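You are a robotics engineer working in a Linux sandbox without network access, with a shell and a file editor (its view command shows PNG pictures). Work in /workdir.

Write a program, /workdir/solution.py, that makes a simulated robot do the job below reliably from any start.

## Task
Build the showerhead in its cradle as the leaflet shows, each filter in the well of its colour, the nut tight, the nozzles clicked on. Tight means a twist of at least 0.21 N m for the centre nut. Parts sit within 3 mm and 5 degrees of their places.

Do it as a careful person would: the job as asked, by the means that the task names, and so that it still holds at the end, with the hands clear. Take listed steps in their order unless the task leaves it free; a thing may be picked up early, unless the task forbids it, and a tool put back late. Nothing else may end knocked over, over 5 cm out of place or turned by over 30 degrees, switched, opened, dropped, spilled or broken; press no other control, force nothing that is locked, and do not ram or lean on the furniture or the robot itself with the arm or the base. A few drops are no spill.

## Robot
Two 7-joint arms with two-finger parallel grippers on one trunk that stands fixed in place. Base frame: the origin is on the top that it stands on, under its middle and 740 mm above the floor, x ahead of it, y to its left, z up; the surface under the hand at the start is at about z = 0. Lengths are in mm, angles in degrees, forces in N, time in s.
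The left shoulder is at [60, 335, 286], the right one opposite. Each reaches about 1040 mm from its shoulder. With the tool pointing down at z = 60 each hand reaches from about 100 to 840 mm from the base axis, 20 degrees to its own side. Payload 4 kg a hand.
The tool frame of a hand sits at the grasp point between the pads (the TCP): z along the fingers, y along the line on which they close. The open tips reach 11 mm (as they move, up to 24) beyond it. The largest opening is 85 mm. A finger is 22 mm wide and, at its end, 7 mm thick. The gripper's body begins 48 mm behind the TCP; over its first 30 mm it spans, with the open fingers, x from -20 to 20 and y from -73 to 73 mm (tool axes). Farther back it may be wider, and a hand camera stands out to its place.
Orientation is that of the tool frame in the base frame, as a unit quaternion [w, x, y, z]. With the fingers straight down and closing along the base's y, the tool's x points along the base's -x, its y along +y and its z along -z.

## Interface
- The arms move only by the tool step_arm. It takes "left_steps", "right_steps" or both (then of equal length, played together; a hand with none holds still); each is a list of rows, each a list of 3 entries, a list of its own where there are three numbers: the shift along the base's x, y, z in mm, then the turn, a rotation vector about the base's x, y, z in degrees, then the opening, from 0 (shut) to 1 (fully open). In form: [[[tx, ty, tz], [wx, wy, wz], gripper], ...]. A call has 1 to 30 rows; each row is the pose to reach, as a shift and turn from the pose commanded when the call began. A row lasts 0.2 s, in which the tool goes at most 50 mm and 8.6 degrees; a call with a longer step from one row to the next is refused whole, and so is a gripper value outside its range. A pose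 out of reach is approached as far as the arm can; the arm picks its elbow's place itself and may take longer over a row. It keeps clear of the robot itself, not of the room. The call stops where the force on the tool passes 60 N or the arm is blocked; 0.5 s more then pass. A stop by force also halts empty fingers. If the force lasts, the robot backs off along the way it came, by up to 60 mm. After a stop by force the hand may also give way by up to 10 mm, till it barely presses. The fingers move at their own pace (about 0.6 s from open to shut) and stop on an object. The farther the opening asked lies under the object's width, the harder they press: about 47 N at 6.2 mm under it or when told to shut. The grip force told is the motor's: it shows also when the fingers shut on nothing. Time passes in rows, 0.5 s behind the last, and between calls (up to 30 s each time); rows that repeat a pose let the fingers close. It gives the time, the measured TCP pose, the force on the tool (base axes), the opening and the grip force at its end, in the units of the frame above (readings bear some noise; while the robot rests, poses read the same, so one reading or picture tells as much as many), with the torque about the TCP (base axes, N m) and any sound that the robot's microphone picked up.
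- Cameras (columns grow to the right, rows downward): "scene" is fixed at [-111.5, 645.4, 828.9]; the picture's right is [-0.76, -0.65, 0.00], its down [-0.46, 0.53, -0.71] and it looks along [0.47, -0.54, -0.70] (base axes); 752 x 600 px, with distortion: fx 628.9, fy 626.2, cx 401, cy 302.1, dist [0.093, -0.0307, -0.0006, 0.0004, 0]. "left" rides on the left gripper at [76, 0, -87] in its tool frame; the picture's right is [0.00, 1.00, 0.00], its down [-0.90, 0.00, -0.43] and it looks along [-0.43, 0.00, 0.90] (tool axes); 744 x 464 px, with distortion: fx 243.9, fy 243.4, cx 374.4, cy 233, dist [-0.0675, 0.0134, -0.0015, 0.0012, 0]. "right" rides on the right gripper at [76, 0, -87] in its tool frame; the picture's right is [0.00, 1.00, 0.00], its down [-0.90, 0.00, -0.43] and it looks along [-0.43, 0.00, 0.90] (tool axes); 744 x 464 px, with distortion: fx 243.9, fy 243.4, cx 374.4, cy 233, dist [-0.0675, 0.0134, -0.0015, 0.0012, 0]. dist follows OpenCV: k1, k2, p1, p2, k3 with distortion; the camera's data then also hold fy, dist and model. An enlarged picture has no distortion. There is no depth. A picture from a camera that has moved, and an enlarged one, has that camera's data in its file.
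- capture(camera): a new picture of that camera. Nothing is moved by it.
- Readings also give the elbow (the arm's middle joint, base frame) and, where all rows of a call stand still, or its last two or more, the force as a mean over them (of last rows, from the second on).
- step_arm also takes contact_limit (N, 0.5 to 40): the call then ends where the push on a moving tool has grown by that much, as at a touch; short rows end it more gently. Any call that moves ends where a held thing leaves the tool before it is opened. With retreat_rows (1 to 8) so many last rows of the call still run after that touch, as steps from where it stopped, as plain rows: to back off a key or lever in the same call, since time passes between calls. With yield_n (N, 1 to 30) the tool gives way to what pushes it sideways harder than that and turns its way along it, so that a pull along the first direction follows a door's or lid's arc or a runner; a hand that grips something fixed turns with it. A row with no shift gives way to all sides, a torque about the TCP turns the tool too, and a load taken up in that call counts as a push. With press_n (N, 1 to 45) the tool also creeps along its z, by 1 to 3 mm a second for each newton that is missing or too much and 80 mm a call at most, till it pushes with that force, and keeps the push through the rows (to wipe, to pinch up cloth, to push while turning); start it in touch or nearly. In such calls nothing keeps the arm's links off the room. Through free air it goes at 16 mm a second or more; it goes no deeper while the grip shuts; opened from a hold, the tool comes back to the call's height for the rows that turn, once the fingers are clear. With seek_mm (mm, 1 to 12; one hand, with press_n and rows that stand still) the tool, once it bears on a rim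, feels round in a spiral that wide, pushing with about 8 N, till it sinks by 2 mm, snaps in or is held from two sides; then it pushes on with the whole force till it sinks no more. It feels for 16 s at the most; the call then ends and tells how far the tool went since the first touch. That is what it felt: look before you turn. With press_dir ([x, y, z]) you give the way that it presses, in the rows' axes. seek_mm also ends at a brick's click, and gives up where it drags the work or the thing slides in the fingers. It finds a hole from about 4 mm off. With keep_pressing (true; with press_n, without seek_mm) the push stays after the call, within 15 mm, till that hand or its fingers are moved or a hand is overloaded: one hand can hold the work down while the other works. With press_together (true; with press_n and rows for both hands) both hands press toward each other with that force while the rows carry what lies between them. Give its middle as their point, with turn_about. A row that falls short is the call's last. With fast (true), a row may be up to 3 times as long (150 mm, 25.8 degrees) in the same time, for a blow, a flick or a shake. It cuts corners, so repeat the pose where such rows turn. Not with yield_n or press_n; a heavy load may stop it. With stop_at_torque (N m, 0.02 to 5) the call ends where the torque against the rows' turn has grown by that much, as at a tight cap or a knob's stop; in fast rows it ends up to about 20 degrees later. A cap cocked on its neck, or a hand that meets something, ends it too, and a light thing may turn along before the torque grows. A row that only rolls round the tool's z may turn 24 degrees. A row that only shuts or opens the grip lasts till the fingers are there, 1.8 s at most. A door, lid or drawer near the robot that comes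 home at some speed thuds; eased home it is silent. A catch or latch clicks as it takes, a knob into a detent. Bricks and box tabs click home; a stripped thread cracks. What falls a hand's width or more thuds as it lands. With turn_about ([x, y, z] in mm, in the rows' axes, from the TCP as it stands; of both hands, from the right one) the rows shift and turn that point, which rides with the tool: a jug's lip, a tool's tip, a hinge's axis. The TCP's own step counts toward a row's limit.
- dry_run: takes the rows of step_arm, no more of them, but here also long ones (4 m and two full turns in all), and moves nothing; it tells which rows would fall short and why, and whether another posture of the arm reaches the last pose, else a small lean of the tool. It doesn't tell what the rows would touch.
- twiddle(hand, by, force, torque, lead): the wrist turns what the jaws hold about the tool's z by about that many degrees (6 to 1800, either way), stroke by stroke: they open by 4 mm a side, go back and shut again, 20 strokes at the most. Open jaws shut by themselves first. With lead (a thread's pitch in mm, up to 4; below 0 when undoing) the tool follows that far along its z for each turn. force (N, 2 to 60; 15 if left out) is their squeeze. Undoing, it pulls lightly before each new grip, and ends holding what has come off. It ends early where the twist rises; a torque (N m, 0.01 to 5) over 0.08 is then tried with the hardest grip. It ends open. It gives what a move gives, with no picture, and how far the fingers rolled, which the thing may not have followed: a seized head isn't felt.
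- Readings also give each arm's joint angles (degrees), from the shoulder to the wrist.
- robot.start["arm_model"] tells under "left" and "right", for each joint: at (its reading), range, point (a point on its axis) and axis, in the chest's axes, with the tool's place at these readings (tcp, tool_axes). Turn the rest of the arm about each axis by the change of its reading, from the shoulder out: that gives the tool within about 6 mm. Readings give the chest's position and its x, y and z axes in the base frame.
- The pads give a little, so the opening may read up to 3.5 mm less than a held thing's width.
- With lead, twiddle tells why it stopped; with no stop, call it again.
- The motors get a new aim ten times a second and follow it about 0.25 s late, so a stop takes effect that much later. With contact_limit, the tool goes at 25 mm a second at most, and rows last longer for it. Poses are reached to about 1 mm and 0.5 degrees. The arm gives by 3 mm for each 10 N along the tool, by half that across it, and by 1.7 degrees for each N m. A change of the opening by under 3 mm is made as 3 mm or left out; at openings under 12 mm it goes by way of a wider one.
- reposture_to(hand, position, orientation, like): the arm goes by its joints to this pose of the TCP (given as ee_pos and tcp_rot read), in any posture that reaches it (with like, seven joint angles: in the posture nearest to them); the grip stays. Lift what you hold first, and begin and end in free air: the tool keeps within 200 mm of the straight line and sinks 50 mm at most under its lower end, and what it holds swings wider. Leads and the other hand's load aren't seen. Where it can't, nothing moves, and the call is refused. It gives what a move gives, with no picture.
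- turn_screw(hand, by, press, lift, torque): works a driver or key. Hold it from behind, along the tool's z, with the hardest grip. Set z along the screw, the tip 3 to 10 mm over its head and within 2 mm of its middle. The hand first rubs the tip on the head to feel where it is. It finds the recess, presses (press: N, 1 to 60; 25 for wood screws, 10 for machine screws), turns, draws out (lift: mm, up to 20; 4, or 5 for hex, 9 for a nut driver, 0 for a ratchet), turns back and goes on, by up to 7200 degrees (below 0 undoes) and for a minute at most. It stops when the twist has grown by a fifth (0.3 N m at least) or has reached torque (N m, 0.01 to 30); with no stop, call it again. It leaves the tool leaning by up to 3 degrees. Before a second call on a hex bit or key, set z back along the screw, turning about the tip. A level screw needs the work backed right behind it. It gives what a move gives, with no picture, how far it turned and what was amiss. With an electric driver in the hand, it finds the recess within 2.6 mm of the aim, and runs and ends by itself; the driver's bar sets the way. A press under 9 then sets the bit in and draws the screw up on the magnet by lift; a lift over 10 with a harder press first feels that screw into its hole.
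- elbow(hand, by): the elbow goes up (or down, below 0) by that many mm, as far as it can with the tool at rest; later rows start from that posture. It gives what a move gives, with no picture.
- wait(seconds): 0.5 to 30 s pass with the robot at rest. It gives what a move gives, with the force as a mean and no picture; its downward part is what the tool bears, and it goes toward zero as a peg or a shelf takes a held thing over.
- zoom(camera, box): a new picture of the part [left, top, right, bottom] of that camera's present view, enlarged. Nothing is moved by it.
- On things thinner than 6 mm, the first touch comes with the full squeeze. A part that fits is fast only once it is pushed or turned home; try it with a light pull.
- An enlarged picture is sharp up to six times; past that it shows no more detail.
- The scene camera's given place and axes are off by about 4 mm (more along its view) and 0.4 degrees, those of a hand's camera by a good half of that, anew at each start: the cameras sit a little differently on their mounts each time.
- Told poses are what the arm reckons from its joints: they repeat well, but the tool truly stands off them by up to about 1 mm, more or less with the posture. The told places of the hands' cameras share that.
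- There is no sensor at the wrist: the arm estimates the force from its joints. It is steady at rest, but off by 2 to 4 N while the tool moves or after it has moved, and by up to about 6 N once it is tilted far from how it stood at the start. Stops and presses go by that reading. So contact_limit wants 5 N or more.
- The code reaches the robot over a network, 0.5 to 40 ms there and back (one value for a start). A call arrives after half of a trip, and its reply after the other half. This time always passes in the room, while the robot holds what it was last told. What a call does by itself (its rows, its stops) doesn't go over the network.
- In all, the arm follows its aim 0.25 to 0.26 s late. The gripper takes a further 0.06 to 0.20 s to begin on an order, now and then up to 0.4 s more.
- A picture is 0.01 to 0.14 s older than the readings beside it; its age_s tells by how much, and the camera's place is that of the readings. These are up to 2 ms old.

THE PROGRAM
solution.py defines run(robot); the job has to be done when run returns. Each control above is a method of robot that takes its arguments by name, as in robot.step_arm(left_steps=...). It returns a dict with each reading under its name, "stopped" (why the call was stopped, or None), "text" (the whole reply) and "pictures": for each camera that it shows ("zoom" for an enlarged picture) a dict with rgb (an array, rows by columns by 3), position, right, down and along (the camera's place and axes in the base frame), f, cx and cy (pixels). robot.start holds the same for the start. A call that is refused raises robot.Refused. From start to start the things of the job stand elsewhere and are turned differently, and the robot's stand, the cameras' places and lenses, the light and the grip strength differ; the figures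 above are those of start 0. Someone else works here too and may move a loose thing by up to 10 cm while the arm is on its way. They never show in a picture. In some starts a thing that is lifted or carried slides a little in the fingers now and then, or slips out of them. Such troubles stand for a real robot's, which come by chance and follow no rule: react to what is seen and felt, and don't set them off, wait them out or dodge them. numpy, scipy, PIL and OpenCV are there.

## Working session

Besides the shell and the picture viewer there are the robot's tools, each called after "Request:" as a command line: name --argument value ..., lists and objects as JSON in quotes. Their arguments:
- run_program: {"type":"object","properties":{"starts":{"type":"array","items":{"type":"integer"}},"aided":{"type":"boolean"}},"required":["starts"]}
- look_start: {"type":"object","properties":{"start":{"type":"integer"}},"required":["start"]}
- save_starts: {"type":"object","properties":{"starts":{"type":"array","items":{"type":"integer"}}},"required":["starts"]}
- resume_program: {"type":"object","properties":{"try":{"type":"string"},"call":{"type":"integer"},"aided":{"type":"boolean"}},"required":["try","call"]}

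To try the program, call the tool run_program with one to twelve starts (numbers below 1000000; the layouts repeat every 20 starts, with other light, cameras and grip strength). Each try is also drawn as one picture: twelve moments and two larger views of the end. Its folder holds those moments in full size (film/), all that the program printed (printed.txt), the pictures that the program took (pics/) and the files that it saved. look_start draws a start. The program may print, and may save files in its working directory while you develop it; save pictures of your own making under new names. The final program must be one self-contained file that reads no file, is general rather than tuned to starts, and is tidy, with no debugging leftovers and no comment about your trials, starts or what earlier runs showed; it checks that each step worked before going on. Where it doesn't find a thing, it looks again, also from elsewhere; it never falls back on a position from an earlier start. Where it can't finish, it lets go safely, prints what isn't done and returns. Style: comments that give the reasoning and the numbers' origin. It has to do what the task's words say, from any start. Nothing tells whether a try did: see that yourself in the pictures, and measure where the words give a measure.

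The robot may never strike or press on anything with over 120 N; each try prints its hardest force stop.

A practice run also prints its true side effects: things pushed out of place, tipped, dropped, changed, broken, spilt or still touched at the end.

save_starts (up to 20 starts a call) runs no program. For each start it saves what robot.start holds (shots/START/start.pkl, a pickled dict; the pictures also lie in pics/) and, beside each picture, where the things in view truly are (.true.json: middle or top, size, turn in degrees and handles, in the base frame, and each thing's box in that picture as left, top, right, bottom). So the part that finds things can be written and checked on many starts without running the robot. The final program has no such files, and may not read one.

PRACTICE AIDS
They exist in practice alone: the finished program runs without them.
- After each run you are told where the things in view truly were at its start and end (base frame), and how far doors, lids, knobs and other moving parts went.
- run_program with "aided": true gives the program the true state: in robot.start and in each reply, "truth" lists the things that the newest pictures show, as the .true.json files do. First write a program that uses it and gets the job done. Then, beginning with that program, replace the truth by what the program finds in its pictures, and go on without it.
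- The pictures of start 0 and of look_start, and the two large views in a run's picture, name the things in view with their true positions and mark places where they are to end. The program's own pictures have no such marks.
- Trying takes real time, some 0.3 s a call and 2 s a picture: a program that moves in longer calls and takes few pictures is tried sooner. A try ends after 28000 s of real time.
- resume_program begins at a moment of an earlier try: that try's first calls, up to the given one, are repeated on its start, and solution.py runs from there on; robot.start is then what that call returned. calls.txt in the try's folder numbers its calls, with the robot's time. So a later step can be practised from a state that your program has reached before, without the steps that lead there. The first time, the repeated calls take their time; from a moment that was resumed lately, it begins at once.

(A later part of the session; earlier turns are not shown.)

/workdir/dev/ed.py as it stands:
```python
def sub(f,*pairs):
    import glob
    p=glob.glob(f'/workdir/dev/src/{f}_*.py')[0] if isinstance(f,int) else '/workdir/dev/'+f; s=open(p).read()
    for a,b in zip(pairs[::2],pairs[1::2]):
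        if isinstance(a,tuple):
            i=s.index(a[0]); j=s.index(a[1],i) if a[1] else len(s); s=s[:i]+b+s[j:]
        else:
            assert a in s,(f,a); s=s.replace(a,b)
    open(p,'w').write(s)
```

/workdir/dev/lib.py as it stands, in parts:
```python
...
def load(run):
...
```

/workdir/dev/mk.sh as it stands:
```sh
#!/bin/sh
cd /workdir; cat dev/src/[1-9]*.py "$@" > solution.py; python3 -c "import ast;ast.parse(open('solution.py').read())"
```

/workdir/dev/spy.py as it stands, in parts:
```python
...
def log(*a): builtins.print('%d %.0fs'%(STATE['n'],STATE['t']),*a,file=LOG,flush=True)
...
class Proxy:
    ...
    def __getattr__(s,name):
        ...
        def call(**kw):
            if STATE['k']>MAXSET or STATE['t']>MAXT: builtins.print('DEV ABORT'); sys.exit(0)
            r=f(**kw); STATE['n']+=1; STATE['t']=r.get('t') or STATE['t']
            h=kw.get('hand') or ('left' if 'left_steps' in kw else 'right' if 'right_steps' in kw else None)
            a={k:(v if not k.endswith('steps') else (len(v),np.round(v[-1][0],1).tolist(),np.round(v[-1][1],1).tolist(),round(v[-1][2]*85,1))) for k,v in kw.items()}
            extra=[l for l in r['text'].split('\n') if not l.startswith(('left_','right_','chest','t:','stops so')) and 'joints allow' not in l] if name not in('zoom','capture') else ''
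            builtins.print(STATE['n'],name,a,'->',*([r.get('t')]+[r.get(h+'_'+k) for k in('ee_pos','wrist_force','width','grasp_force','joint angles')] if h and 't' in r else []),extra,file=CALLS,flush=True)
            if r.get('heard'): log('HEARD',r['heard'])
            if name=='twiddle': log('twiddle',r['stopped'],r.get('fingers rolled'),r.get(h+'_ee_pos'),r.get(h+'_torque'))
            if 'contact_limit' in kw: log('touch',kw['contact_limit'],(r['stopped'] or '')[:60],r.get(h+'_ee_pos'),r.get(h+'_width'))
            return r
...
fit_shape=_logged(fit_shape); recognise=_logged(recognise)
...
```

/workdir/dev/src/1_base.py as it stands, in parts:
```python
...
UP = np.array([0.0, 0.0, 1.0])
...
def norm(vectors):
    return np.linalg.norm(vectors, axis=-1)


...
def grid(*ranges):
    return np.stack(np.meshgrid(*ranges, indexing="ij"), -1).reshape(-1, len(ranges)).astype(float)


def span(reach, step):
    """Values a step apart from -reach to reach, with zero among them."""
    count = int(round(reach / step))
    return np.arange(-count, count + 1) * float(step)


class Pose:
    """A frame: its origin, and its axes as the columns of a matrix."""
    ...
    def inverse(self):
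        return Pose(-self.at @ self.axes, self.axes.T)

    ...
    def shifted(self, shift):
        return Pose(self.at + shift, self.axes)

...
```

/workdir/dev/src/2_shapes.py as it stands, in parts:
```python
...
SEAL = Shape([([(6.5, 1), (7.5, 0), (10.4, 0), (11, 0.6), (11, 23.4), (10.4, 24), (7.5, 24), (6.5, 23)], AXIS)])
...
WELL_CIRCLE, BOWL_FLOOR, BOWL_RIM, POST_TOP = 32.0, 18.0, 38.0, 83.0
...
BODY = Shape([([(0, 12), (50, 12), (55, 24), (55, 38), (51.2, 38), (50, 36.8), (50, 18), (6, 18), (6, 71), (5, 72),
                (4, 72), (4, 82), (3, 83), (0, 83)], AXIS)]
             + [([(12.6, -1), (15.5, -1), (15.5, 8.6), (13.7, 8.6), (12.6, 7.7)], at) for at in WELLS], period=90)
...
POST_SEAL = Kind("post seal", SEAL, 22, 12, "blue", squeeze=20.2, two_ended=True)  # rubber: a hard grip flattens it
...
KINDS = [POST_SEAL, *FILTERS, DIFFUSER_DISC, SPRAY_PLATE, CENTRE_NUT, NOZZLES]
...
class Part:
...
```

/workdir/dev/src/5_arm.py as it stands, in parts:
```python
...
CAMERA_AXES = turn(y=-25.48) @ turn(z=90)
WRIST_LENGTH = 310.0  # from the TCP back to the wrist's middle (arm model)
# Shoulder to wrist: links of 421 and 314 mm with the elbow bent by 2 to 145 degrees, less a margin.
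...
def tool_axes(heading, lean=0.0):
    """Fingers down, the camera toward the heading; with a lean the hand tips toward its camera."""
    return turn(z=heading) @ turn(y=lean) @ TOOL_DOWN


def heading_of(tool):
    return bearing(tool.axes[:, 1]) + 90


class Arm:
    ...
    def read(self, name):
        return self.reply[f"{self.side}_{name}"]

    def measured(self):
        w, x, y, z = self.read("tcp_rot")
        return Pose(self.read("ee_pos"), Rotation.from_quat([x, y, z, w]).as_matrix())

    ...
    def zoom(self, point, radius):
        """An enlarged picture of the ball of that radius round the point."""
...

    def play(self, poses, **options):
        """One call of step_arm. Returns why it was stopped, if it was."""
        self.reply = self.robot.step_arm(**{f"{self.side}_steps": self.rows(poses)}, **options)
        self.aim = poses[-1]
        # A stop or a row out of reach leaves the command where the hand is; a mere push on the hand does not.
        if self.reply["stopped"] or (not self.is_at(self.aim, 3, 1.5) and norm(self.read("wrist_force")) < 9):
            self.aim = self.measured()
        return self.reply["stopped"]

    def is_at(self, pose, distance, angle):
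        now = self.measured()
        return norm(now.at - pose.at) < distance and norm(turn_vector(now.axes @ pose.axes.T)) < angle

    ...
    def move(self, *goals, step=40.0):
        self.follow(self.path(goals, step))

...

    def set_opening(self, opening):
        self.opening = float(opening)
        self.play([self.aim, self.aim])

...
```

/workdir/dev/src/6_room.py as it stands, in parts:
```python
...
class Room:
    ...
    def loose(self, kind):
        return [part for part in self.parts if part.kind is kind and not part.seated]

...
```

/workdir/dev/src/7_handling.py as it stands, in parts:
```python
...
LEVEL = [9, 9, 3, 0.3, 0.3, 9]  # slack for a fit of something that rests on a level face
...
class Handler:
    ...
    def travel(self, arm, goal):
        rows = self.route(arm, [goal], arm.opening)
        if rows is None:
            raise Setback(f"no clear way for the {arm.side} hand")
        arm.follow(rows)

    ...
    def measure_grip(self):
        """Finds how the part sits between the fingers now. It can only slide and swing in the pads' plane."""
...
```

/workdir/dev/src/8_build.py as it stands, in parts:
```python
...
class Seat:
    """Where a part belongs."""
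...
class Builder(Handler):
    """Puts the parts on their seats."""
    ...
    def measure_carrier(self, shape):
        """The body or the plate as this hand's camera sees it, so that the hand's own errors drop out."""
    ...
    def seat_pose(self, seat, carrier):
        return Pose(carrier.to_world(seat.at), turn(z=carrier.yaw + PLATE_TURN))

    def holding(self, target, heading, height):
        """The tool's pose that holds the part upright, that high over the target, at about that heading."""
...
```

View /tmp/m.png

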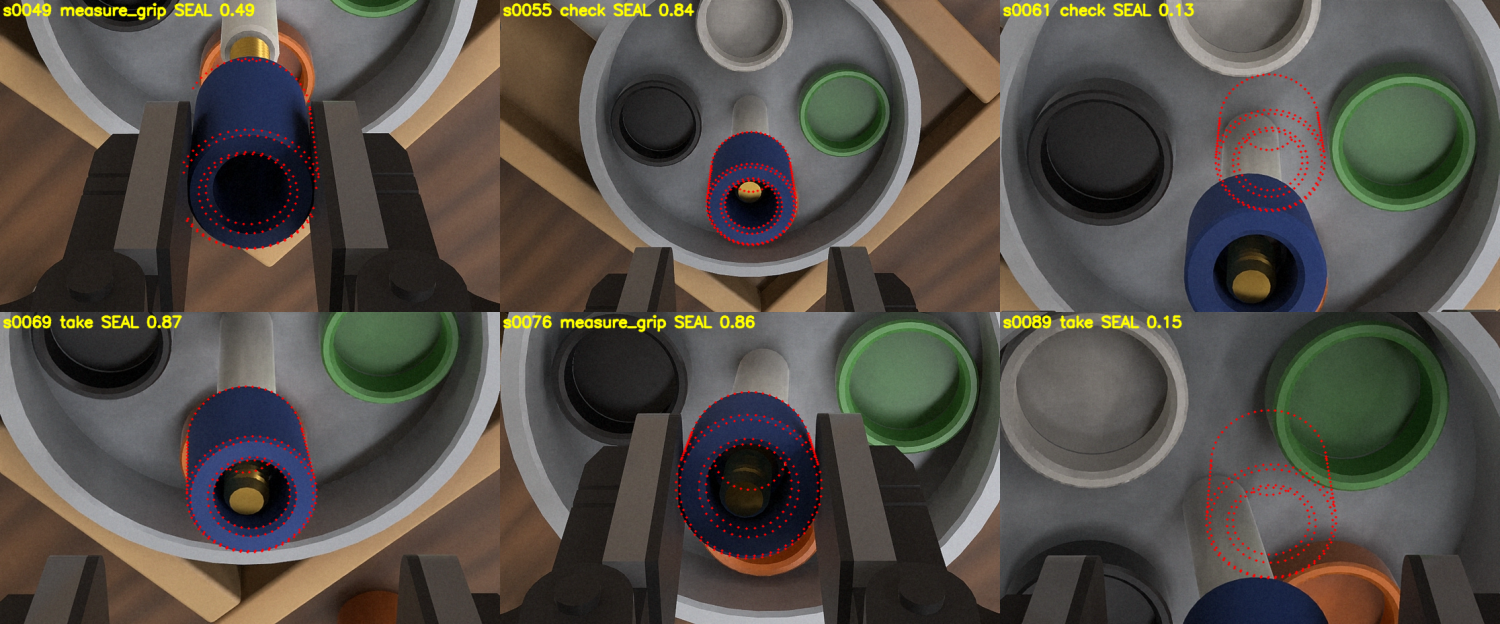

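```bash
cd /workdir; ls runs/015_start24 | head -30; cat > dev/resume.py <<'EOF'

def restore(robot,run,state):
    d='/workdir/runs/%s/'%run
    s=pickle.load(open(d+'state%d.pkl'%state,'rb'))
    robot=Proxy(robot); robot.start=pickle.load(open(d+'start.pkl','rb'))
    b=Builder(robot); r=b.room; rep=robot.wait(seconds=0.5)
    r.parts=[Part(KINDS[k],Pose(*p),seated) for k,p,seated in s['parts']]; r.body=Pose(*s['body'])
    U=lambda a:np.unpackbits(a)[:r.free.size].reshape(r.free.shape).astype(bool)
    r.free,r.blocked,r.tall,r.on_table=U(s['free']),U(s['blocked']),s['tall'].astype(float),s['on_table']
    for a,c in zip(b.arms,s['corr']):
        a.reply=rep; a.aim=a.measured(); a.correction=Pose(*c); a.calibrated=True; a.opening=min(85.0,a.read('width'))
    b.arm=b.arms[s['arm']]
    return b
def true_of(reply,name):
    return [t for t in reply.get('truth',[]) if name in t['name']]
EOF
cat > /tmp/e1.py <<'EOF'
def run(robot):
    b=restore(robot,'015_start24',39); arm=b.arm; room=b.room
    part=room.loose(POST_SEAL)[0]; part.pose=Pose([247.4,-62.9,0])
    arm.aim=Pose(arm.aim.at,tool_axes(heading_of(arm.aim)))
    for o in (23,22.5,22,21.5,21,20.5,20,21.2):
        arm.set_opening(28); arm.set_opening(o)
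        shot=arm.zoom(part.middle,25); f=fit_shape(shot,SEAL,[part.pose],grid(span(2,1),span(2,1),[0]),LEVEL)
        log('open',o,arm.read('width'),arm.read('grasp_force'))
    arm.part=part; arm.grip=shot.tool.inverse()@f.pose; log('grip',arm.grip.at)
    arm.move(arm.aim.shifted(UP*12),step=6); b.measure_grip()
    seat=Seat(POST_SEAL, BODY, UP * BOWL_FLOOR, POST_TOP - BOWL_FLOOR, 50)
    target=b.seat_pose(seat,room.body); h=-48
    b.travel(arm,b.holding(target,h,77)); b.measure_grip(); target=b.seat_pose(seat,b.measure_carrier(BODY))
    for off in ((0,1.6),(0,-1.6),(1.6,0),(-1.6,0),(0,1.0),(1.0,0),(0,0)):
        t=target.shifted(tool_axes(h)@[*off,0])
        arm.move(b.holding(t,h,58),step=5); b.measure_grip()
        arm.move(b.holding(t,h,50),step=1); b.measure_grip()
        log('OFF',off,arm.read('ee_pos'),arm.read('wrist_force'),arm.read('width'),arm.read('grasp_force'))
        r=b.robot.capture(camera='left'); log(true_of(r,'seal'),true_of(r,'body'))
        if part.pose.at[2]<68.8: break
    for z in (46,42,38):
        arm.move(arm.aim.shifted(-UP*4),step=2); b.measure_grip()
        log('Z',arm.read('ee_pos'),arm.read('wrist_force'),arm.read('width'),arm.read('grasp_force'))
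    r=b.robot.capture(camera='left'); log(true_of(r,'seal'),true_of(r,'body'))
EOF
dev/mk.sh dev/spy.py dev/resume.py /tmp/e1.py
```

```text
calls.txt
film
film.png
log.txt
map.png
pics
printed.txt
shots.pkl
solution.py
start.pkl
state35.pkl
state39.pkl
trace.txt
```

Request:
resume_program --try "015_start24" --call 44 --aided true

```text
start 24: the program ran to its end; ended at 107 s after 73 calls; force stops 0; side effects: spray seal is still touched; picture: runs/016_start24/film.png
truly, at the start (base frame, mm): post seal middle [247.0, -63.0, 12.0], turned -13.0 degrees; cotton filter middle [229.0, 243.0, 12.0], turned 110.0 degrees; carbon filter middle [305.0, 284.0, 12.0], turned 53.0 degrees; citrus filter middle [162.0, 149.0, 12.0], turned 20.0 degrees; mineral filter middle [139.0, 274.0, 12.0], turned 93.0 degrees; diffuser disc middle [221.0, 462.0, 8.0], turned -157.0 degrees; spray plate middle [441.0, -141.0, 18.0], turned -81.0 degrees; nozzle middle [81.0, 62.0, 8.0], turned 113.0 degrees; nozzle middle [103.0, -31.0, 8.0], turned -33.0 degrees; nozzle middle [136.0, -127.0, 8.0], turned -135.0 degrees; nozzle middle [386.0, -4.0, 8.0], turned -62.0 degrees; nozzle middle [231.0, -190.0, 8.0], turned 112.0 degrees; nozzle middle [62.0, -149.0, 8.0], turned -30.0 degrees; centre nut middle [364.0, 250.0, 8.0], turned 168.0 degrees; showerhead body middle [344.0, 100.0, 48.0], turned -90.0 degrees; shower leaflet middle [637.0, 353.0, 133.0], turned -82.0 degrees
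truly, at the end (base frame, mm): post seal middle [269.0, 101.0, 81.0], turned 0.0 degrees; cotton filter middle [229.0, 243.0, 12.0], turned 110.0 degrees; carbon filter middle [305.0, 284.0, 12.0], turned 53.0 degrees; citrus filter middle [162.0, 149.0, 12.0], turned 20.0 degrees; mineral filter middle [139.0, 274.0, 12.0], turned 93.0 degrees; diffuser disc middle [221.0, 462.0, 8.0], turned -157.0 degrees; spray plate middle [441.0, -141.0, 18.0], turned -81.0 degrees; nozzle middle [81.0, 62.0, 8.0], turned 113.0 degrees; nozzle middle [103.0, -31.0, 8.0], turned -33.0 degrees; nozzle middle [136.0, -127.0, 8.0], turned -135.0 degrees; nozzle middle [386.0, -4.0, 8.0], turned -62.0 degrees; nozzle middle [231.0, -190.0, 8.0], turned 112.0 degrees; nozzle middle [62.0, -149.0, 8.0], turned -30.0 degrees; centre nut middle [364.0, 250.0, 8.0], turned 168.0 degrees; showerhead body middle [344.0, 101.0, 48.0], turned -90.0 degrees; shower leaflet middle [637.0, 353.0, 133.0], turned -82.0 degrees
```

```bash
cd /workdir; d=$(ls -d runs/* | tail -1); echo $d; cut -c1-420 $d/log.txt
```

```text
runs/016_start24
4 57s  fit s0004 run SEAL [247.6 -62.8   0.2] tilt 0.0 yaw -0.3 q 0.92  (0.1s)
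4 57s open 23 23.2 0.1
7 59s  fit s0007 run SEAL [247.9 -62.7   0.3] tilt 0.0 yaw -0.0 q 0.92  (0.1s)
7 59s open 22.5 22.3 0.0
10 61s  fit s0010 run SEAL [247.8 -62.8   0.2] tilt 0.0 yaw 0.1 q 0.91  (0.1s)
10 61s open 22 22.3 0.0
13 64s  fit s0013 run SEAL [247.6 -62.4  -0.4] tilt 0.0 yaw -0.4 q 0.89  (0.1s)
13 64s open 21.5 21.6 1.2
16 66s  fit s0016 run SEAL [247.  -61.8  -1.4] tilt 0.2 yaw 10.1 q 0.60  (0.1s)
16 66s open 21 21.1 1.4
19 69s  fit s0019 run SEAL [246.5 -61.3  -2.3] tilt 0.1 yaw 0.0 q 0.46  (0.1s)
19 69s open 20.5 19.6 4.5
22 71s  fit s0022 run SEAL [246.8 -62.3  -0.9] tilt 0.0 yaw -0.0 q 0.47  (0.1s)
22 71s open 20 19.6 4.0
25 74s  fit s0025 run SEAL [247.6 -62.4  -0.4] tilt 0.0 yaw -0.2 q 0.89  (0.1s)
25 74s open 21.2 21.6 1.1
25 74s grip [-0.22625152  0.00878083 36.64795571]
27 76s  fit s0027 measure_grip SEAL [246.7 -62.1  11.2] tilt 0.1 yaw 4.9 q 0.91 grip [-0.3  0.  36.7] swing 0.2 (0.1s)
30 79s  fit s0030 measure_grip SEAL [270.3  99.2  94.9] tilt 0.2 yaw 25.6 q 0.90 grip [-0.3  0.  36.7] swing 0.2 (0.1s)
31 79s  fit s0031 measure_carrier BODY [269.9 100.3  -0.1] tilt 0.0 yaw -0.0 q 0.83  (0.5s)
33 81s  fit s0033 measure_grip SEAL [268.8  98.5  76.9] tilt 0.3 yaw 25.5 q 0.89 grip [ 0.1  0.  36.1] swing 0.2 (0.1s)
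35 83s  fit s0035 measure_grip SEAL [269.   99.   70.9] tilt 1.3 yaw 19.5 q 0.90 grip [-0.1 -0.1 34.2] swing 1.5 (0.1s)
35 83s OFF (0, 1.6) [268.7, 99.2, 105.1] [-0.7, 0.8, 1.9] 22.1 2.4
36 83s [{'name': 'post seal', 'centre': [269.0, 99.0, 83.0], 'size': [22.0, 22.0, 24.0], 'yaw': 0.0, 'tilt': 1, 'foot_top_z': [70.0, 95.0]}] [{'name': 'showerhead body', 'centre': [344.0, 100.0, 48.0], 'size': [110.0, 259.0, 71.0], 'yaw': -90.0, 'tilt': 0, 'foot_top_z': [12.0, 83.0]}]
38 84s  fit s0038 measure_grip SEAL [271.2 101.4  75.3] tilt 0.9 yaw 21.8 q 0.90 grip [-0.3 -0.1 34.2] swing 2.3 (0.1s)
40 87s  fit s0040 measure_grip SEAL [271.3 101.1  70. ] tilt 0.8 yaw 33.2 q 0.91 grip [ 0.7  0.1 32.7] swing 2.5 (0.1s)
40 87s OFF (0, -1.6) [270.0, 102.7, 102.4] [-0.4, -1.3, 0.9] 22.1 1.3
41 87s [{'name': 'post seal', 'centre': [271.0, 101.0, 82.0], 'size': [22.0, 22.0, 24.0], 'yaw': -1.0, 'tilt': 1, 'foot_top_z': [70.0, 94.0]}] [{'name': 'showerhead body', 'centre': [345.0, 101.0, 48.0], 'size': [110.0, 259.0, 71.0], 'yaw': -90.0, 'tilt': 0, 'foot_top_z': [12.0, 83.0]}]
43 88s  fit s0043 measure_grip SEAL [271.1  98.7  75.4] tilt 0.2 yaw 37.6 q 0.91 grip [ 0.6  0.2 32.8] swing 2.6 (0.1s)
45 90s  fit s0045 measure_grip SEAL [270.9  99.2  69.9] tilt 0.4 yaw 32.5 q 0.93 grip [ 0.1  0.1 31.5] swing 3.0 (0.1s)
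45 90s OFF (1.6, 0) [269.7, 100.1, 101.2] [-1.0, 1.7, 2.6] 22.1 2.0
46 90s [{'name': 'post seal', 'centre': [271.0, 99.0, 82.0], 'size': [22.0, 22.0, 24.0], 'yaw': -2.0, 'tilt': 0, 'foot_top_z': [70.0, 94.0]}] [{'name': 'showerhead body', 'centre': [345.0, 100.0, 48.0], 'size': [110.0, 259.0, 71.0], 'yaw': -90.0, 'tilt': 0, 'foot_top_z': [12.0, 83.0]}]
48 91s  fit s0048 measure_grip SEAL [269.5 102.   75.5] tilt 0.5 yaw 28.5 q 0.93 grip [ 0.1 -0.  31.7] swing 3.7 (0.1s)
50 93s  fit s0050 measure_grip SEAL [269.4 100.7  69.8] tilt 1.5 yaw 25.0 q 0.91 grip [ 0.8 -0.1 30.9] swing 2.0 (0.1s)
50 93s OFF (-1.6, 0) [267.5, 102.6, 100.6] [1.7, -1.1, 1.3] 22.1 1.8
51 93s [{'name': 'post seal', 'centre': [269.0, 101.0, 82.0], 'size': [22.0, 22.0, 24.0], 'yaw': -1.0, 'tilt': 2, 'foot_top_z': [69.0, 94.0]}] [{'name': 'showerhead body', 'centre': [344.0, 101.0, 48.0], 'size': [110.0, 259.0, 71.0], 'yaw': -90.0, 'tilt': 0, 'foot_top_z': [12.0, 83.0]}]
53 94s  fit s0053 measure_grip SEAL [269.1 100.3  75.4] tilt 0.5 yaw 27.3 q 0.92 grip [ 0.9 -0.  31.1] swing 2.6 (0.1s)
55 97s  fit s0055 measure_grip SEAL [269.7  99.5  69.9] tilt 1.7 yaw 27.0 q 0.89 grip [ 1.1 -0.  29.8] swing 1.0 (0.1s)
55 97s OFF (0, 1.0) [268.3, 101.1, 99.7] [-0.2, 0.5, 3.2] 22.1 2.0
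56 97s [{'name': 'post seal', 'centre': [270.0, 100.0, 82.0], 'size': [22.0, 22.0, 24.0], 'yaw': -1.0, 'tilt': 2, 'foot_top_z': [69.0, 94.0]}] [{'name': 'showerhead body', 'centre': [344.0, 100.0, 48.0], 'size': [110.0, 259.0, 71.0], 'yaw': -90.0, 'tilt': 0, 'foot_top_z': [12.0, 83.0]}]
58 98s  fit s0058 measure_grip SEAL [270.4  99.6  75. ] tilt 0.5 yaw 28.3 q 0.91 grip [ 1.2 -0.  30. ] swing 1.2 (0.1s)
60 100s  fit s0060 measure_grip SEAL [270.6  99.5  69.7] tilt 1.6 yaw 28.4 q 0.86 grip [ 1.   0.  28.5] swing -0.5 (0.1s)
60 100s OFF (1.0, 0) [270.0, 100.5, 98.2] [-0.9, -0.3, 1.9] 22.1 2.3
61 100s [{'name': 'post seal', 'centre': [270.0, 100.0, 81.0], 'size': [22.0, 22.0, 24.0], 'yaw': 0.0, 'tilt': 2, 'foot_top_z': [69.0, 94.0]}] [{'name': 'showerhead body', 'centre': [345.0, 100.0, 48.0], 'size': [110.0, 259.0, 71.0], 'yaw': -90.0, 'tilt': 0, 'foot_top_z': [12.0, 83.0]}]
63 101s  fit s0063 measure_grip SEAL [269.4 101.   74.5] tilt 0.5 yaw 24.4 q 0.89 grip [ 1.1  0.  28.8] swing -0.9 (0.1s)
65 103s  fit s0065 measure_grip SEAL [270.1 100.8  69.6] tilt 1.6 yaw 26.7 q 0.89 grip [ 1.2  0.  27.7] swing -2.4 (0.1s)
65 103s OFF (0, 0) [269.3, 101.1, 97.5] [-2.8, -0.6, 2.0] 22.1 2.3
66 103s [{'name': 'post seal', 'centre': [270.0, 101.0, 81.0], 'size': [22.0, 22.0, 24.0], 'yaw': -1.0, 'tilt': 2, 'foot_top_z': [69.0, 94.0]}] [{'name': 'showerhead body', 'centre': [345.0, 101.0, 48.0], 'size': [110.0, 259.0, 71.0], 'yaw': -90.0, 'tilt': 0, 'foot_top_z': [12.0, 83.0]}]
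68 104s  fit s0068 measure_grip SEAL [269.9 100.6  69.4] tilt 1.7 yaw 28.2 q 0.90 grip [ 0.7  0.  24.3] swing -2.5 (0.1s)
68 104s Z [269.9, 100.4, 93.6] [-0.5, 0.2, 1.5] 22.1 2.0
70 106s  fit s0070 measure_grip SEAL [269.8 100.6  68.9] tilt 1.7 yaw 27.0 q 0.90 grip [ 0.8  0.  20.1] swing -2.5 (0.1s)
70 106s Z [269.2, 100.7, 89.4] [1.3, -1.8, 2.1] 22.1 2.0
72 107s  fit s0072 measure_grip SEAL [269.7 100.6  69. ] tilt 1.7 yaw 27.6 q 0.89 grip [ 0.7  0.  16.2] swing -2.5 (0.1s)
72 107s Z [269.4, 100.5, 85.3] [1.1, -1.6, 1.0] 21.6 1.5
73 107s [{'name': 'post seal', 'centre': [269.0, 101.0, 81.0], 'size': [22.0, 22.0, 24.0], 'yaw': 0.0, 'tilt': 2, 'foot_top_z': [68.0, 93.0]}] [{'name': 'showerhead body', 'centre': [344.0, 101.0, 48.0], 'size': [110.0, 259.0, 71.0], 'yaw': -90.0, 'tilt': 0, 'foot_top_z': [12.0, 83.0]}]
```

```bash
cd /workdir; sed -n '43,59p' runs/015_start87/trace.txt | cut -c1-220; cat > /tmp/e2.py <<'EOF'
def run(robot):
    b=restore(robot,'015_start24',39); arm=b.arm; room=b.room
    part=room.loose(POST_SEAL)[0]
    arm.set_opening(30); h=-48
    arm.move(Pose([269.7,100.6,125],tool_axes(h)),step=10)
    arm.set_opening(15)
    for z in np.arange(119,60,-2.5):
        arm.play([Pose([269.7,100.6,z],tool_axes(h))]*3)
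        arm.aim=Pose([269.7,100.6,z],tool_axes(h))
        p=Pose([269.7,100.6,arm.read('ee_pos')[2]-48.4])
        shot=arm.zoom(p.at+UP*12,25); f=fit_shape(shot,SEAL,[p],grid(span(2,1),span(2,1),[0]),[2,2,1,5,5,9])
        log('Z',z,arm.read('ee_pos'),arm.read('wrist_force'),arm.read('width'),arm.reply['stopped'])
        if arm.reply['stopped']: break
EOF
dev/mk.sh dev/spy.py dev/resume.py /tmp/e2.py; tail -3 runs/016_start24/calls.txt
```

```text
43 step_arm {'left_steps': (2, [0.0, 0.0, 0.0], [0.0, 0.0, 0.0], 20.2)} -> 50.2 [339.9, 367.5, 35.8] [1.2, 0.9, 0.4] 20.4 1.6 [-5.0, 29.8, 3.9, 136.6, -8.0, 14.1, 16.2] []
44 step_arm {'left_steps': (3, [0.0, 0.0, 12.0], [0.0, 0.0, 0.0], 20.2)} -> 51.4 [340.2, 367.8, 48.5] [-1.4, 1.4, -1.0] 20.4 1.4 [-4.3, 27.4, 4.7, 136.1, -7.6, 16.9, 15.8] []
45 dry_run {'left_steps': (11, [-42.8, -240.7, 5.5], [0.0, 0.0, -41.1], 20.2)} -> ['every row is in reach']
46 step_arm {'left_steps': (10, [-42.8, -240.7, 82.5], [0.0, 0.0, -41.1], 20.2)} -> 54.0 [296.6, 126.7, 130.2] [0.2, 4.2, -1.7] 20.4 1.5 [35.0, 16.8, -6.6, 125.8, 3.2, 37.4, -3.1] []
47 zoom {'camera': 'left', 'box': [302, 224, 449, 316]} -> 
48 zoom {'camera': 'left', 'box': [232, 134, 514, 309]} -> 
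49 step_arm {'left_steps': (1, [0.6, -0.3, -8.2], [0.0, 0.2, -0.1], 20.2)} -> 55.2 [297.5, 127.0, 121.9] [1.5, 2.8, -1.4] 20.4 1.8 [35.0, 18.0, -6.5, 126.4, 3.4, 35.6, -3.2] []
50 step_arm {'left_steps': (8, [0.0, -0.0, -21.9], [0.1, 0.1, -0.1], 20.2), 'contact_limit': 8} -> 57.3 [298.4, 126.6, 102.4] [-0.3, -0.3, 4.5] 20.7 3.6 [35.2, 21.0, -6.2, 127.5, 4.1, 31.8, -3.4] []
51 step_arm {'left_steps': (2, [0.0, 0.0, 0.0], [0.0, 0.0, 0.0], 30.0)} -> 58.8 [298.1, 127.0, 102.3] [0.5, 0.3, 0.0] 29.6 0.1 [35.2, 21.0, -6.2, 127.4, 4.0, 32.1, -3.4] []
52 step_arm {'left_steps': (4, [0.1, -0.0, 45.0], [0.0, 0.0, 0.0], 30.0)} -> 60.1 [297.7, 127.4, 145.5] [-0.1, 1.3, -0.7] 29.6 0.0 [34.2, 15.1, -7.2, 124.1, 2.7, 41.2, -2.1] []
53 zoom {'camera': 'left', 'box': [283, 166, 468, 282]} -> 
54 step_arm {'left_steps': (3, [-0.7, 0.3, 0.0], [-0.0, -0.2, 0.0], 15.0)} -> 61.5 [297.7, 127.3, 145.3] [-0.2, 1.3, -0.6] 15.0 0.0 [34.2, 15.2, -7.2, 124.0, 2.7, 41.2, -2.1] []
55 step_arm {'left_steps': (17, [-0.2, 0.0, -83.8], [-0.0, -0.1, 0.0], 15.0), 'contact_limit': 8} -> 63.7 [297.4, 126.8, 114.4] [0.0, 1.1, -2.9] 15.0 0.0 [34.8, 19.3, -6.8, 126.5, 3.8, 34.7, -3.3] ["stopped in row 9 (lef
56 step_arm {'left_steps': (29, [-0.1, 0.0, -78.8], [0.0, 0.0, 0.0], 15.0), 'contact_limit': 40.0} -> 69.1 [297.1, 127.5, 66.5] [-1.2, 1.1, 3.7] 15.0 0.1 [36.1, 26.4, -5.3, 129.8, 5.6, 24.1, -4.9] ["stopped in row 24 (le
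57 step_arm {'left_steps': (6, [-0.0, 0.0, 61.1], [0.0, 0.0, 0.0], 15.0)} -> 70.8 [297.1, 127.8, 127.0] [1.3, 0.1, -1.7] 15.0 0.1 [34.2, 17.4, -7.4, 125.9, 3.5, 36.9, -2.9] []
58 step_arm {'left_steps': (2, [0.0, 0.0, 0.0], [0.0, 0.0, 0.0], 50.0)} -> 72.1 [297.0, 127.9, 127.0] [1.3, 0.0, -1.4] 49.6 0.0 [34.2, 17.4, -7.4, 125.9, 3.5, 37.0, -2.9] []
59 zoom {'camera': 'left', 'box': [313, 179, 437, 257]} -> 
115 106.9 s step_arm
116 107.0 s zoom
117 107.1 s capture
```

Request:
resume_program --try "016_start24" --call 117

```text
start 24: the program ran to its end; ended at 141 s after 52 calls; force stops 0; side effects: spray seal is still touched; picture: runs/017_start24/film.png
truly, at the start (base frame, mm): post seal middle [247.0, -63.0, 12.0], turned -13.0 degrees; cotton filter middle [229.0, 243.0, 12.0], turned 110.0 degrees; carbon filter middle [305.0, 284.0, 12.0], turned 53.0 degrees; citrus filter middle [162.0, 149.0, 12.0], turned 20.0 degrees; mineral filter middle [139.0, 274.0, 12.0], turned 93.0 degrees; diffuser disc middle [221.0, 462.0, 8.0], turned -157.0 degrees; spray plate middle [441.0, -141.0, 18.0], turned -81.0 degrees; nozzle middle [81.0, 62.0, 8.0], turned 113.0 degrees; nozzle middle [103.0, -31.0, 8.0], turned -33.0 degrees; nozzle middle [136.0, -127.0, 8.0], turned -135.0 degrees; nozzle middle [386.0, -4.0, 8.0], turned -62.0 degrees; nozzle middle [231.0, -190.0, 8.0], turned 112.0 degrees; nozzle middle [62.0, -149.0, 8.0], turned -30.0 degrees; centre nut middle [364.0, 250.0, 8.0], turned 168.0 degrees; showerhead body middle [344.0, 100.0, 48.0], turned -90.0 degrees; shower leaflet middle [637.0, 353.0, 133.0], turned -82.0 degrees
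truly, at the end (base frame, mm): post seal middle [270.0, 100.0, 31.0], turned 0.0 degrees; cotton filter middle [229.0, 243.0, 12.0], turned 110.0 degrees; carbon filter middle [305.0, 284.0, 12.0], turned 53.0 degrees; citrus filter middle [162.0, 149.0, 12.0], turned 20.0 degrees; mineral filter middle [139.0, 274.0, 12.0], turned 93.0 degrees; diffuser disc middle [221.0, 462.0, 8.0], turned -157.0 degrees; spray plate middle [441.0, -141.0, 18.0], turned -81.0 degrees; nozzle middle [81.0, 62.0, 8.0], turned 113.0 degrees; nozzle middle [103.0, -31.0, 8.0], turned -33.0 degrees; nozzle middle [136.0, -127.0, 8.0], turned -135.0 degrees; nozzle middle [386.0, -4.0, 8.0], turned -62.0 degrees; nozzle middle [231.0, -190.0, 8.0], turned 112.0 degrees; nozzle middle [62.0, -149.0, 8.0], turned -30.0 degrees; centre nut middle [364.0, 250.0, 8.0], turned 168.0 degrees; showerhead body middle [345.0, 100.0, 48.0], turned -90.0 degrees; shower leaflet middle [637.0, 353.0, 133.0], turned -82.0 degrees
```

```bash
cd /workdir; d=$(ls -d runs/* | tail -1); echo $d; cut -c1-420 $d/log.txt | paste - - | sed 's/(0\..s)//; s/ yaw [-0-9.]*//' | cut -c15-200
```

```text
runs/017_start24
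006 run SEAL [269.9 100.5  69.5] tilt 1.5 q 0.89  	6 113s Z 119.0 [269.4, 100.8, 118.4] [-0.2, 1.1, 1.7] 14.4 None
008 run SEAL [269.7 100.5  69. ] tilt 1.4 q 0.88  	8 114s Z 116.5 [269.7, 100.9, 117.1] [-1.9, 1.6, 4.9] 14.8 None
0010 run SEAL [269.9 100.4  68.5] tilt 0.8 q 0.86  	10 116s Z 114.0 [270.1, 100.4, 116.2] [-1.2, 1.2, 8.2] 14.8 None
0012 run SEAL [269.7 100.6  67. ] tilt 1.5 q 0.85  	12 117s Z 111.5 [270.5, 100.1, 115.0] [-1.1, 1.0, 10.0] 14.8 None
0014 run SEAL [269.2 101.3  63.7] tilt 0.2 q 0.66  	14 118s Z 109.0 [270.8, 99.6, 113.5] [-0.9, 1.6, 13.1] 14.8 None
0016 run SEAL [269.3 101.1  62. ] tilt 0.4 q 0.70  	16 119s Z 106.5 [270.8, 99.3, 112.1] [-0.5, 2.1, 16.0] 14.8 None
0018 run SEAL [269.1 101.1  59.6] tilt 1.0 q 0.68  	18 120s Z 104.0 [271.0, 99.3, 109.6] [-0.9, 0.0, 15.3] 14.8 None
0020 run SEAL [269.1 101.4  56.4] tilt 1.6 q 0.65  	20 122s Z 101.5 [271.2, 99.4, 106.7] [0.9, 1.3, 16.2] 14.8 None
0022 run SEAL [269.1 101.   54.6] tilt 0.9 q 0.68  	22 123s Z 99.0 [270.8, 99.5, 104.5] [1.2, 1.7, 15.6] 14.8 None
0024 run SEAL [269.  101.6  52.2] tilt 0.5 q 0.70  	24 124s Z 96.5 [270.8, 99.8, 102.4] [0.7, 0.3, 15.0] 14.8 None
0026 run SEAL [268.9 101.3  50.1] tilt 1.1 q 0.65  	26 125s Z 94.0 [270.7, 99.5, 99.9] [-0.7, 3.1, 17.0] 14.8 None
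0028 run SEAL [269.1 101.2  47.6] tilt 0.3 q 0.65  	28 126s Z 91.5 [270.7, 99.6, 97.3] [-1.2, 2.1, 16.9] 14.8 None
0030 run SEAL [269.1 101.2  44.7] tilt 0.3 q 0.59  	30 128s Z 89.0 [270.5, 99.9, 94.3] [-0.4, 1.2, 16.1] 14.8 None
0032 run SEAL [269.2 101.1  43.3] tilt 0.6 q 0.60  	32 129s Z 86.5 [270.8, 99.6, 92.1] [-1.1, 1.5, 15.6] 14.8 None
0034 run SEAL [269.4 100.9  39.6] tilt 0.2 q 0.59  	34 130s Z 84.0 [270.5, 99.2, 89.1] [0.7, -0.2, 14.6] 14.8 None
0036 run SEAL [269.7 100.4  38.3] tilt 0.1 q 0.66  	36 131s Z 81.5 [270.8, 99.6, 87.0] [0.3, -0.8, 14.7] 14.8 None
0038 run SEAL [269.8 100.3  36.4] tilt 0.3 q 0.61  	38 133s Z 79.0 [270.8, 99.6, 84.6] [0.4, -1.1, 13.5] 14.8 None
0040 run SEAL [269.6 100.6  32.8] tilt 0.2 q 0.63  	40 134s Z 76.5 [271.1, 99.4, 82.1] [0.9, -1.7, 14.7] 14.8 None
0042 run SEAL [269.7 100.5  30.6] tilt 0.2 q 0.56  	42 135s Z 74.0 [270.8, 99.6, 79.0] [1.4, -2.4, 15.6] 14.8 None
0044 run SEAL [270.  100.   29.8] tilt 0.2 q 0.54  	44 136s Z 71.5 [270.8, 99.5, 77.1] [1.2, -0.3, 15.2] 14.8 None
0046 run SEAL [270.2  99.8  27.8] tilt 0.3 q 0.48  	46 138s Z 69.0 [270.9, 99.6, 75.0] [0.4, -0.5, 14.3] 14.8 None
0048 run SEAL [269.8 100.4  23.4] tilt 0.4 q 0.55  	48 139s Z 66.5 [271.0, 99.4, 71.8] [-0.2, 0.6, 14.3] 14.8 None
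0050 run SEAL [269.7 100.2  20.8] tilt 0.1 q 0.55  	50 140s Z 64.0 [270.7, 99.3, 69.6] [1.6, 1.0, 14.5] 14.8 None
0052 run SEAL [269.7 100.4  18.8] tilt 0.5 q 0.54  	52 141s Z 61.5 [270.7, 99.7, 67.4] [0.7, 0.6, 14.0] 14.8 None
```

```bash
cd /workdir; cat > /tmp/p.py <<'EOF'
exec(open('/workdir/dev/ed.py').read())
sub(5,'''    def set_opening(self, opening):''','''    def press(self, goal, force):
        """From a light touch, pushes straight down until the hand is at the goal, a snap is heard or the push is that hard.

        The arm gives sideways too, by up to a third of what it gives along the push, and that would
        cock a part. So it goes in short steps and steers back onto the goal's line after each.
        """
        unloaded, last = np.array(self.read("wrist_force")), self.measured()
        for _ in range(40):
            now, push = self.measured(), self.read("wrist_force") - unloaded
            if push[2] > force or now.at[2] < goal.at[2]:
                break
            step = 3.0 + 0.6 * (last.at[2] - now.at[2]) * (push[2] < 25)  # longer while the part slides along
            aside = 0.8 * (goal.at - now.at + SIDEWAYS_GIVE * push) * [1, 1, 0]
            if self.play([self.aim.shifted(aside - UP * step)] * 3, pushing=True) or self.reply.get("heard"):
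                break
            last = now
        heard = self.reply.get("heard")
        self.play([Pose(self.measured().at, goal.axes)] * 2)
        return heard

    def set_opening(self, opening):''',
'''    def play(self, poses, **options):''','''    def play(self, poses, pushing=False, **options):''',
'''(not self.is_at(self.aim, 3, 1.5) and norm(self.read("wrist_force")) < 9):''','''not (pushing or self.is_at(self.aim, 3, 1.5) or norm(self.read("wrist_force")) > 9):''',
'''WRIST_LENGTH =''','''SIDEWAYS_GIVE = 0.15  # mm for each newton across the tool (the robot's data)
WRIST_LENGTH =''')
EOF
python3 /tmp/p.py; cat > /tmp/e2.py <<'EOF'
def run(robot):
    b=restore(robot,'015_start24',39); arm=b.arm; room=b.room; h=-48; arm.opening=15
    g=Pose([270.2,99.8,60],tool_axes(h))
    arm.move(g.shifted(UP*63),step=10)
    arm.press(g,45)
    arm.move(g.shifted(UP*63),step=10)
EOF
dev/mk.sh dev/spy.py dev/resume.py /tmp/e2.py
```

```text
(no output)
```

Request:
resume_program --try "015_start24" --call 56

```text
start 24: the program ran to its end; ended at 88 s after 18 calls; force stops 0; side effects: none; picture: runs/018_start24/film.png
truly, at the start (base frame, mm): post seal middle [247.0, -63.0, 12.0], turned -13.0 degrees; cotton filter middle [229.0, 243.0, 12.0], turned 110.0 degrees; carbon filter middle [305.0, 284.0, 12.0], turned 53.0 degrees; citrus filter middle [162.0, 149.0, 12.0], turned 20.0 degrees; mineral filter middle [139.0, 274.0, 12.0], turned 93.0 degrees; diffuser disc middle [221.0, 462.0, 8.0], turned -157.0 degrees; spray plate middle [441.0, -141.0, 18.0], turned -81.0 degrees; nozzle middle [81.0, 62.0, 8.0], turned 113.0 degrees; nozzle middle [103.0, -31.0, 8.0], turned -33.0 degrees; nozzle middle [136.0, -127.0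, 8.0], turned -135.0 degrees; nozzle middle [386.0, -4.0, 8.0], turned -62.0 degrees; nozzle middle [231.0, -190.0, 8.0], turned 112.0 degrees; nozzle middle [62.0, -149.0, 8.0], turned -30.0 degrees; centre nut middle [364.0, 250.0, 8.0], turned 168.0 degrees; showerhead body middle [344.0, 100.0, 48.0], turned -90.0 degrees; shower leaflet middle [637.0, 353.0, 133.0], turned -82.0 degrees
truly, at the end (base frame, mm): post seal middle [270.0, 100.0, 30.0], turned -1.0 degrees; cotton filter middle [229.0, 243.0, 12.0], turned 110.0 degrees; carbon filter middle [305.0, 284.0, 12.0], turned 53.0 degrees; citrus filter middle [162.0, 149.0, 12.0], turned 20.0 degrees; mineral filter middle [139.0, 274.0, 12.0], turned 93.0 degrees; diffuser disc middle [221.0, 462.0, 8.0], turned -157.0 degrees; spray plate middle [441.0, -141.0, 18.0], turned -81.0 degrees; nozzle middle [81.0, 62.0, 8.0], turned 113.0 degrees; nozzle middle [103.0, -31.0, 8.0], turned -33.0 degrees; nozzle middle [136.0, -127.0, 8.0], turned -135.0 degrees; nozzle middle [386.0, -4.0, 8.0], turned -62.0 degrees; nozzle middle [231.0, -190.0, 8.0], turned 112.0 degrees; nozzle middle [62.0, -149.0, 8.0], turned -30.0 degrees; centre nut middle [364.0, 250.0, 8.0], turned 168.0 degrees; showerhead body middle [345.0, 100.0, 48.0], turned -90.0 degrees; shower leaflet middle [637.0, 353.0, 133.0], turned -82.0 degrees
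```

```bash
cd /workdir; d=$(ls -d runs/* | tail -1); echo $d; cut -c1-150 $d/trace.txt | sed "s/step_arm {'left_steps'://"
```

```text
runs/018_start24
1 wait {'seconds': 0.5} -> []
2  (3, [0.2, 0.0, -28.4], [-0.0, -0.1, 0.3], 15.0)} -> 69.3 [270.0, 99.8, 122.8] [-1.5, -0.4, -1.3] 14.4 0.1 [17.7, 22.1, -37.8
3  (3, [0.2, 0.0, -3.0], [0.0, 0.0, 0.0], 15.0)} -> 70.4 [270.1, 99.7, 120.6] [-1.1, 0.1, -0.8] 14.4 0.0 [18.0, 22.5, -37.5, 12
4  (3, [0.1, 0.1, -4.3], [0.0, 0.0, 0.0], 15.0)} -> 71.5 [271.1, 99.1, 118.2] [-0.4, -0.9, 4.4] 14.4 0.3 [18.2, 22.8, -37.2, 12
5  (3, [-0.6, 0.5, -4.4], [0.0, 0.0, 0.0], 15.0)} -> 72.7 [271.6, 98.7, 117.6] [-0.1, -0.7, 14.2] 14.8 0.4 [18.5, 22.8, -37.0, 
6  (3, [-1.0, 0.8, -3.4], [0.0, 0.0, 0.0], 15.0)} -> 73.8 [270.1, 100.1, 113.4] [1.9, 0.8, 11.9] 14.4 0.5 [19.1, 23.2, -36.3, 1
7  (3, [0.5, -0.1, -5.5], [0.0, 0.0, 0.0], 15.0)} -> 74.9 [270.4, 99.9, 108.1] [0.6, 0.5, 16.2] 14.8 1.2 [19.9, 23.9, -35.6, 12
8  (3, [0.1, 0.0, -6.2], [0.0, 0.0, 0.0], 15.0)} -> 76.0 [270.3, 100.1, 102.8] [-0.6, 0.7, 16.5] 14.4 0.4 [20.4, 24.6, -34.8, 1
9  (3, [0.0, -0.1, -6.2], [0.0, 0.0, 0.0], 15.0)} -> 77.1 [270.4, 100.1, 95.9] [1.7, 1.7, 13.9] 14.8 0.9 [21.5, 25.4, -33.6, 12
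10  (3, [0.2, 0.0, -7.1], [0.0, 0.0, 0.0], 15.0)} -> 78.3 [270.9, 99.7, 88.9] [-2.1, 1.3, 14.6] 14.4 0.0 [22.5, 26.4, -32.5, 12
11  (3, [-0.6, 0.3, -7.2], [0.0, 0.0, 0.0], 15.0)} -> 79.4 [270.6, 99.9, 81.9] [-1.1, 0.0, 13.2] 14.4 0.0 [23.5, 27.3, -31.3, 1
12  (3, [-0.3, -0.0, -7.2], [0.0, 0.0, 0.0], 15.0)} -> 80.5 [270.4, 99.9, 74.5] [0.5, 0.3, 14.6] 14.4 0.0 [24.7, 28.2, -29.9, 1
13  (3, [0.1, 0.0, -7.4], [0.0, 0.0, 0.0], 15.0)} -> 81.6 [270.6, 100.0, 67.7] [0.3, 0.1, 14.3] 14.4 0.0 [25.8, 29.1, -28.5, 12
14  (3, [-0.1, -0.1, -7.1], [0.0, 0.0, 0.0], 15.0)} -> 82.8 [270.1, 99.8, 65.9] [-1.5, 3.4, 29.9] 15.1 2.9 [26.5, 29.3, -27.9, 
15  (3, [0.1, 0.5, -3.0], [0.0, 0.0, 0.0], 15.0)} -> 83.9 [270.1, 99.9, 65.8] [-3.1, 2.9, 38.0] 15.1 2.9 [26.4, 29.3, -27.9, 13
16  (3, [-0.1, 0.3, -3.0], [0.0, 0.0, 0.0], 15.0)} -> 85.0 [270.0, 99.8, 65.7] [-4.2, 3.8, 46.3] 15.6 4.0 [26.6, 29.2, -27.8, 1
17  (2, [1.2, -2.2, 17.8], [0.0, 0.1, -0.0], 15.0)} -> 85.9 [269.7, 100.2, 66.3] [-0.1, 0.4, 0.4] 14.4 0.4 [25.9, 29.4, -28.4, 
18  (6, [0.2, 0.0, 57.3], [0.0, 0.0, 0.0], 15.0)} -> 87.6 [269.5, 100.3, 123.4] [-1.9, 0.7, -1.6] 14.4 0.1 [16.6, 22.4, -39.4, 
```

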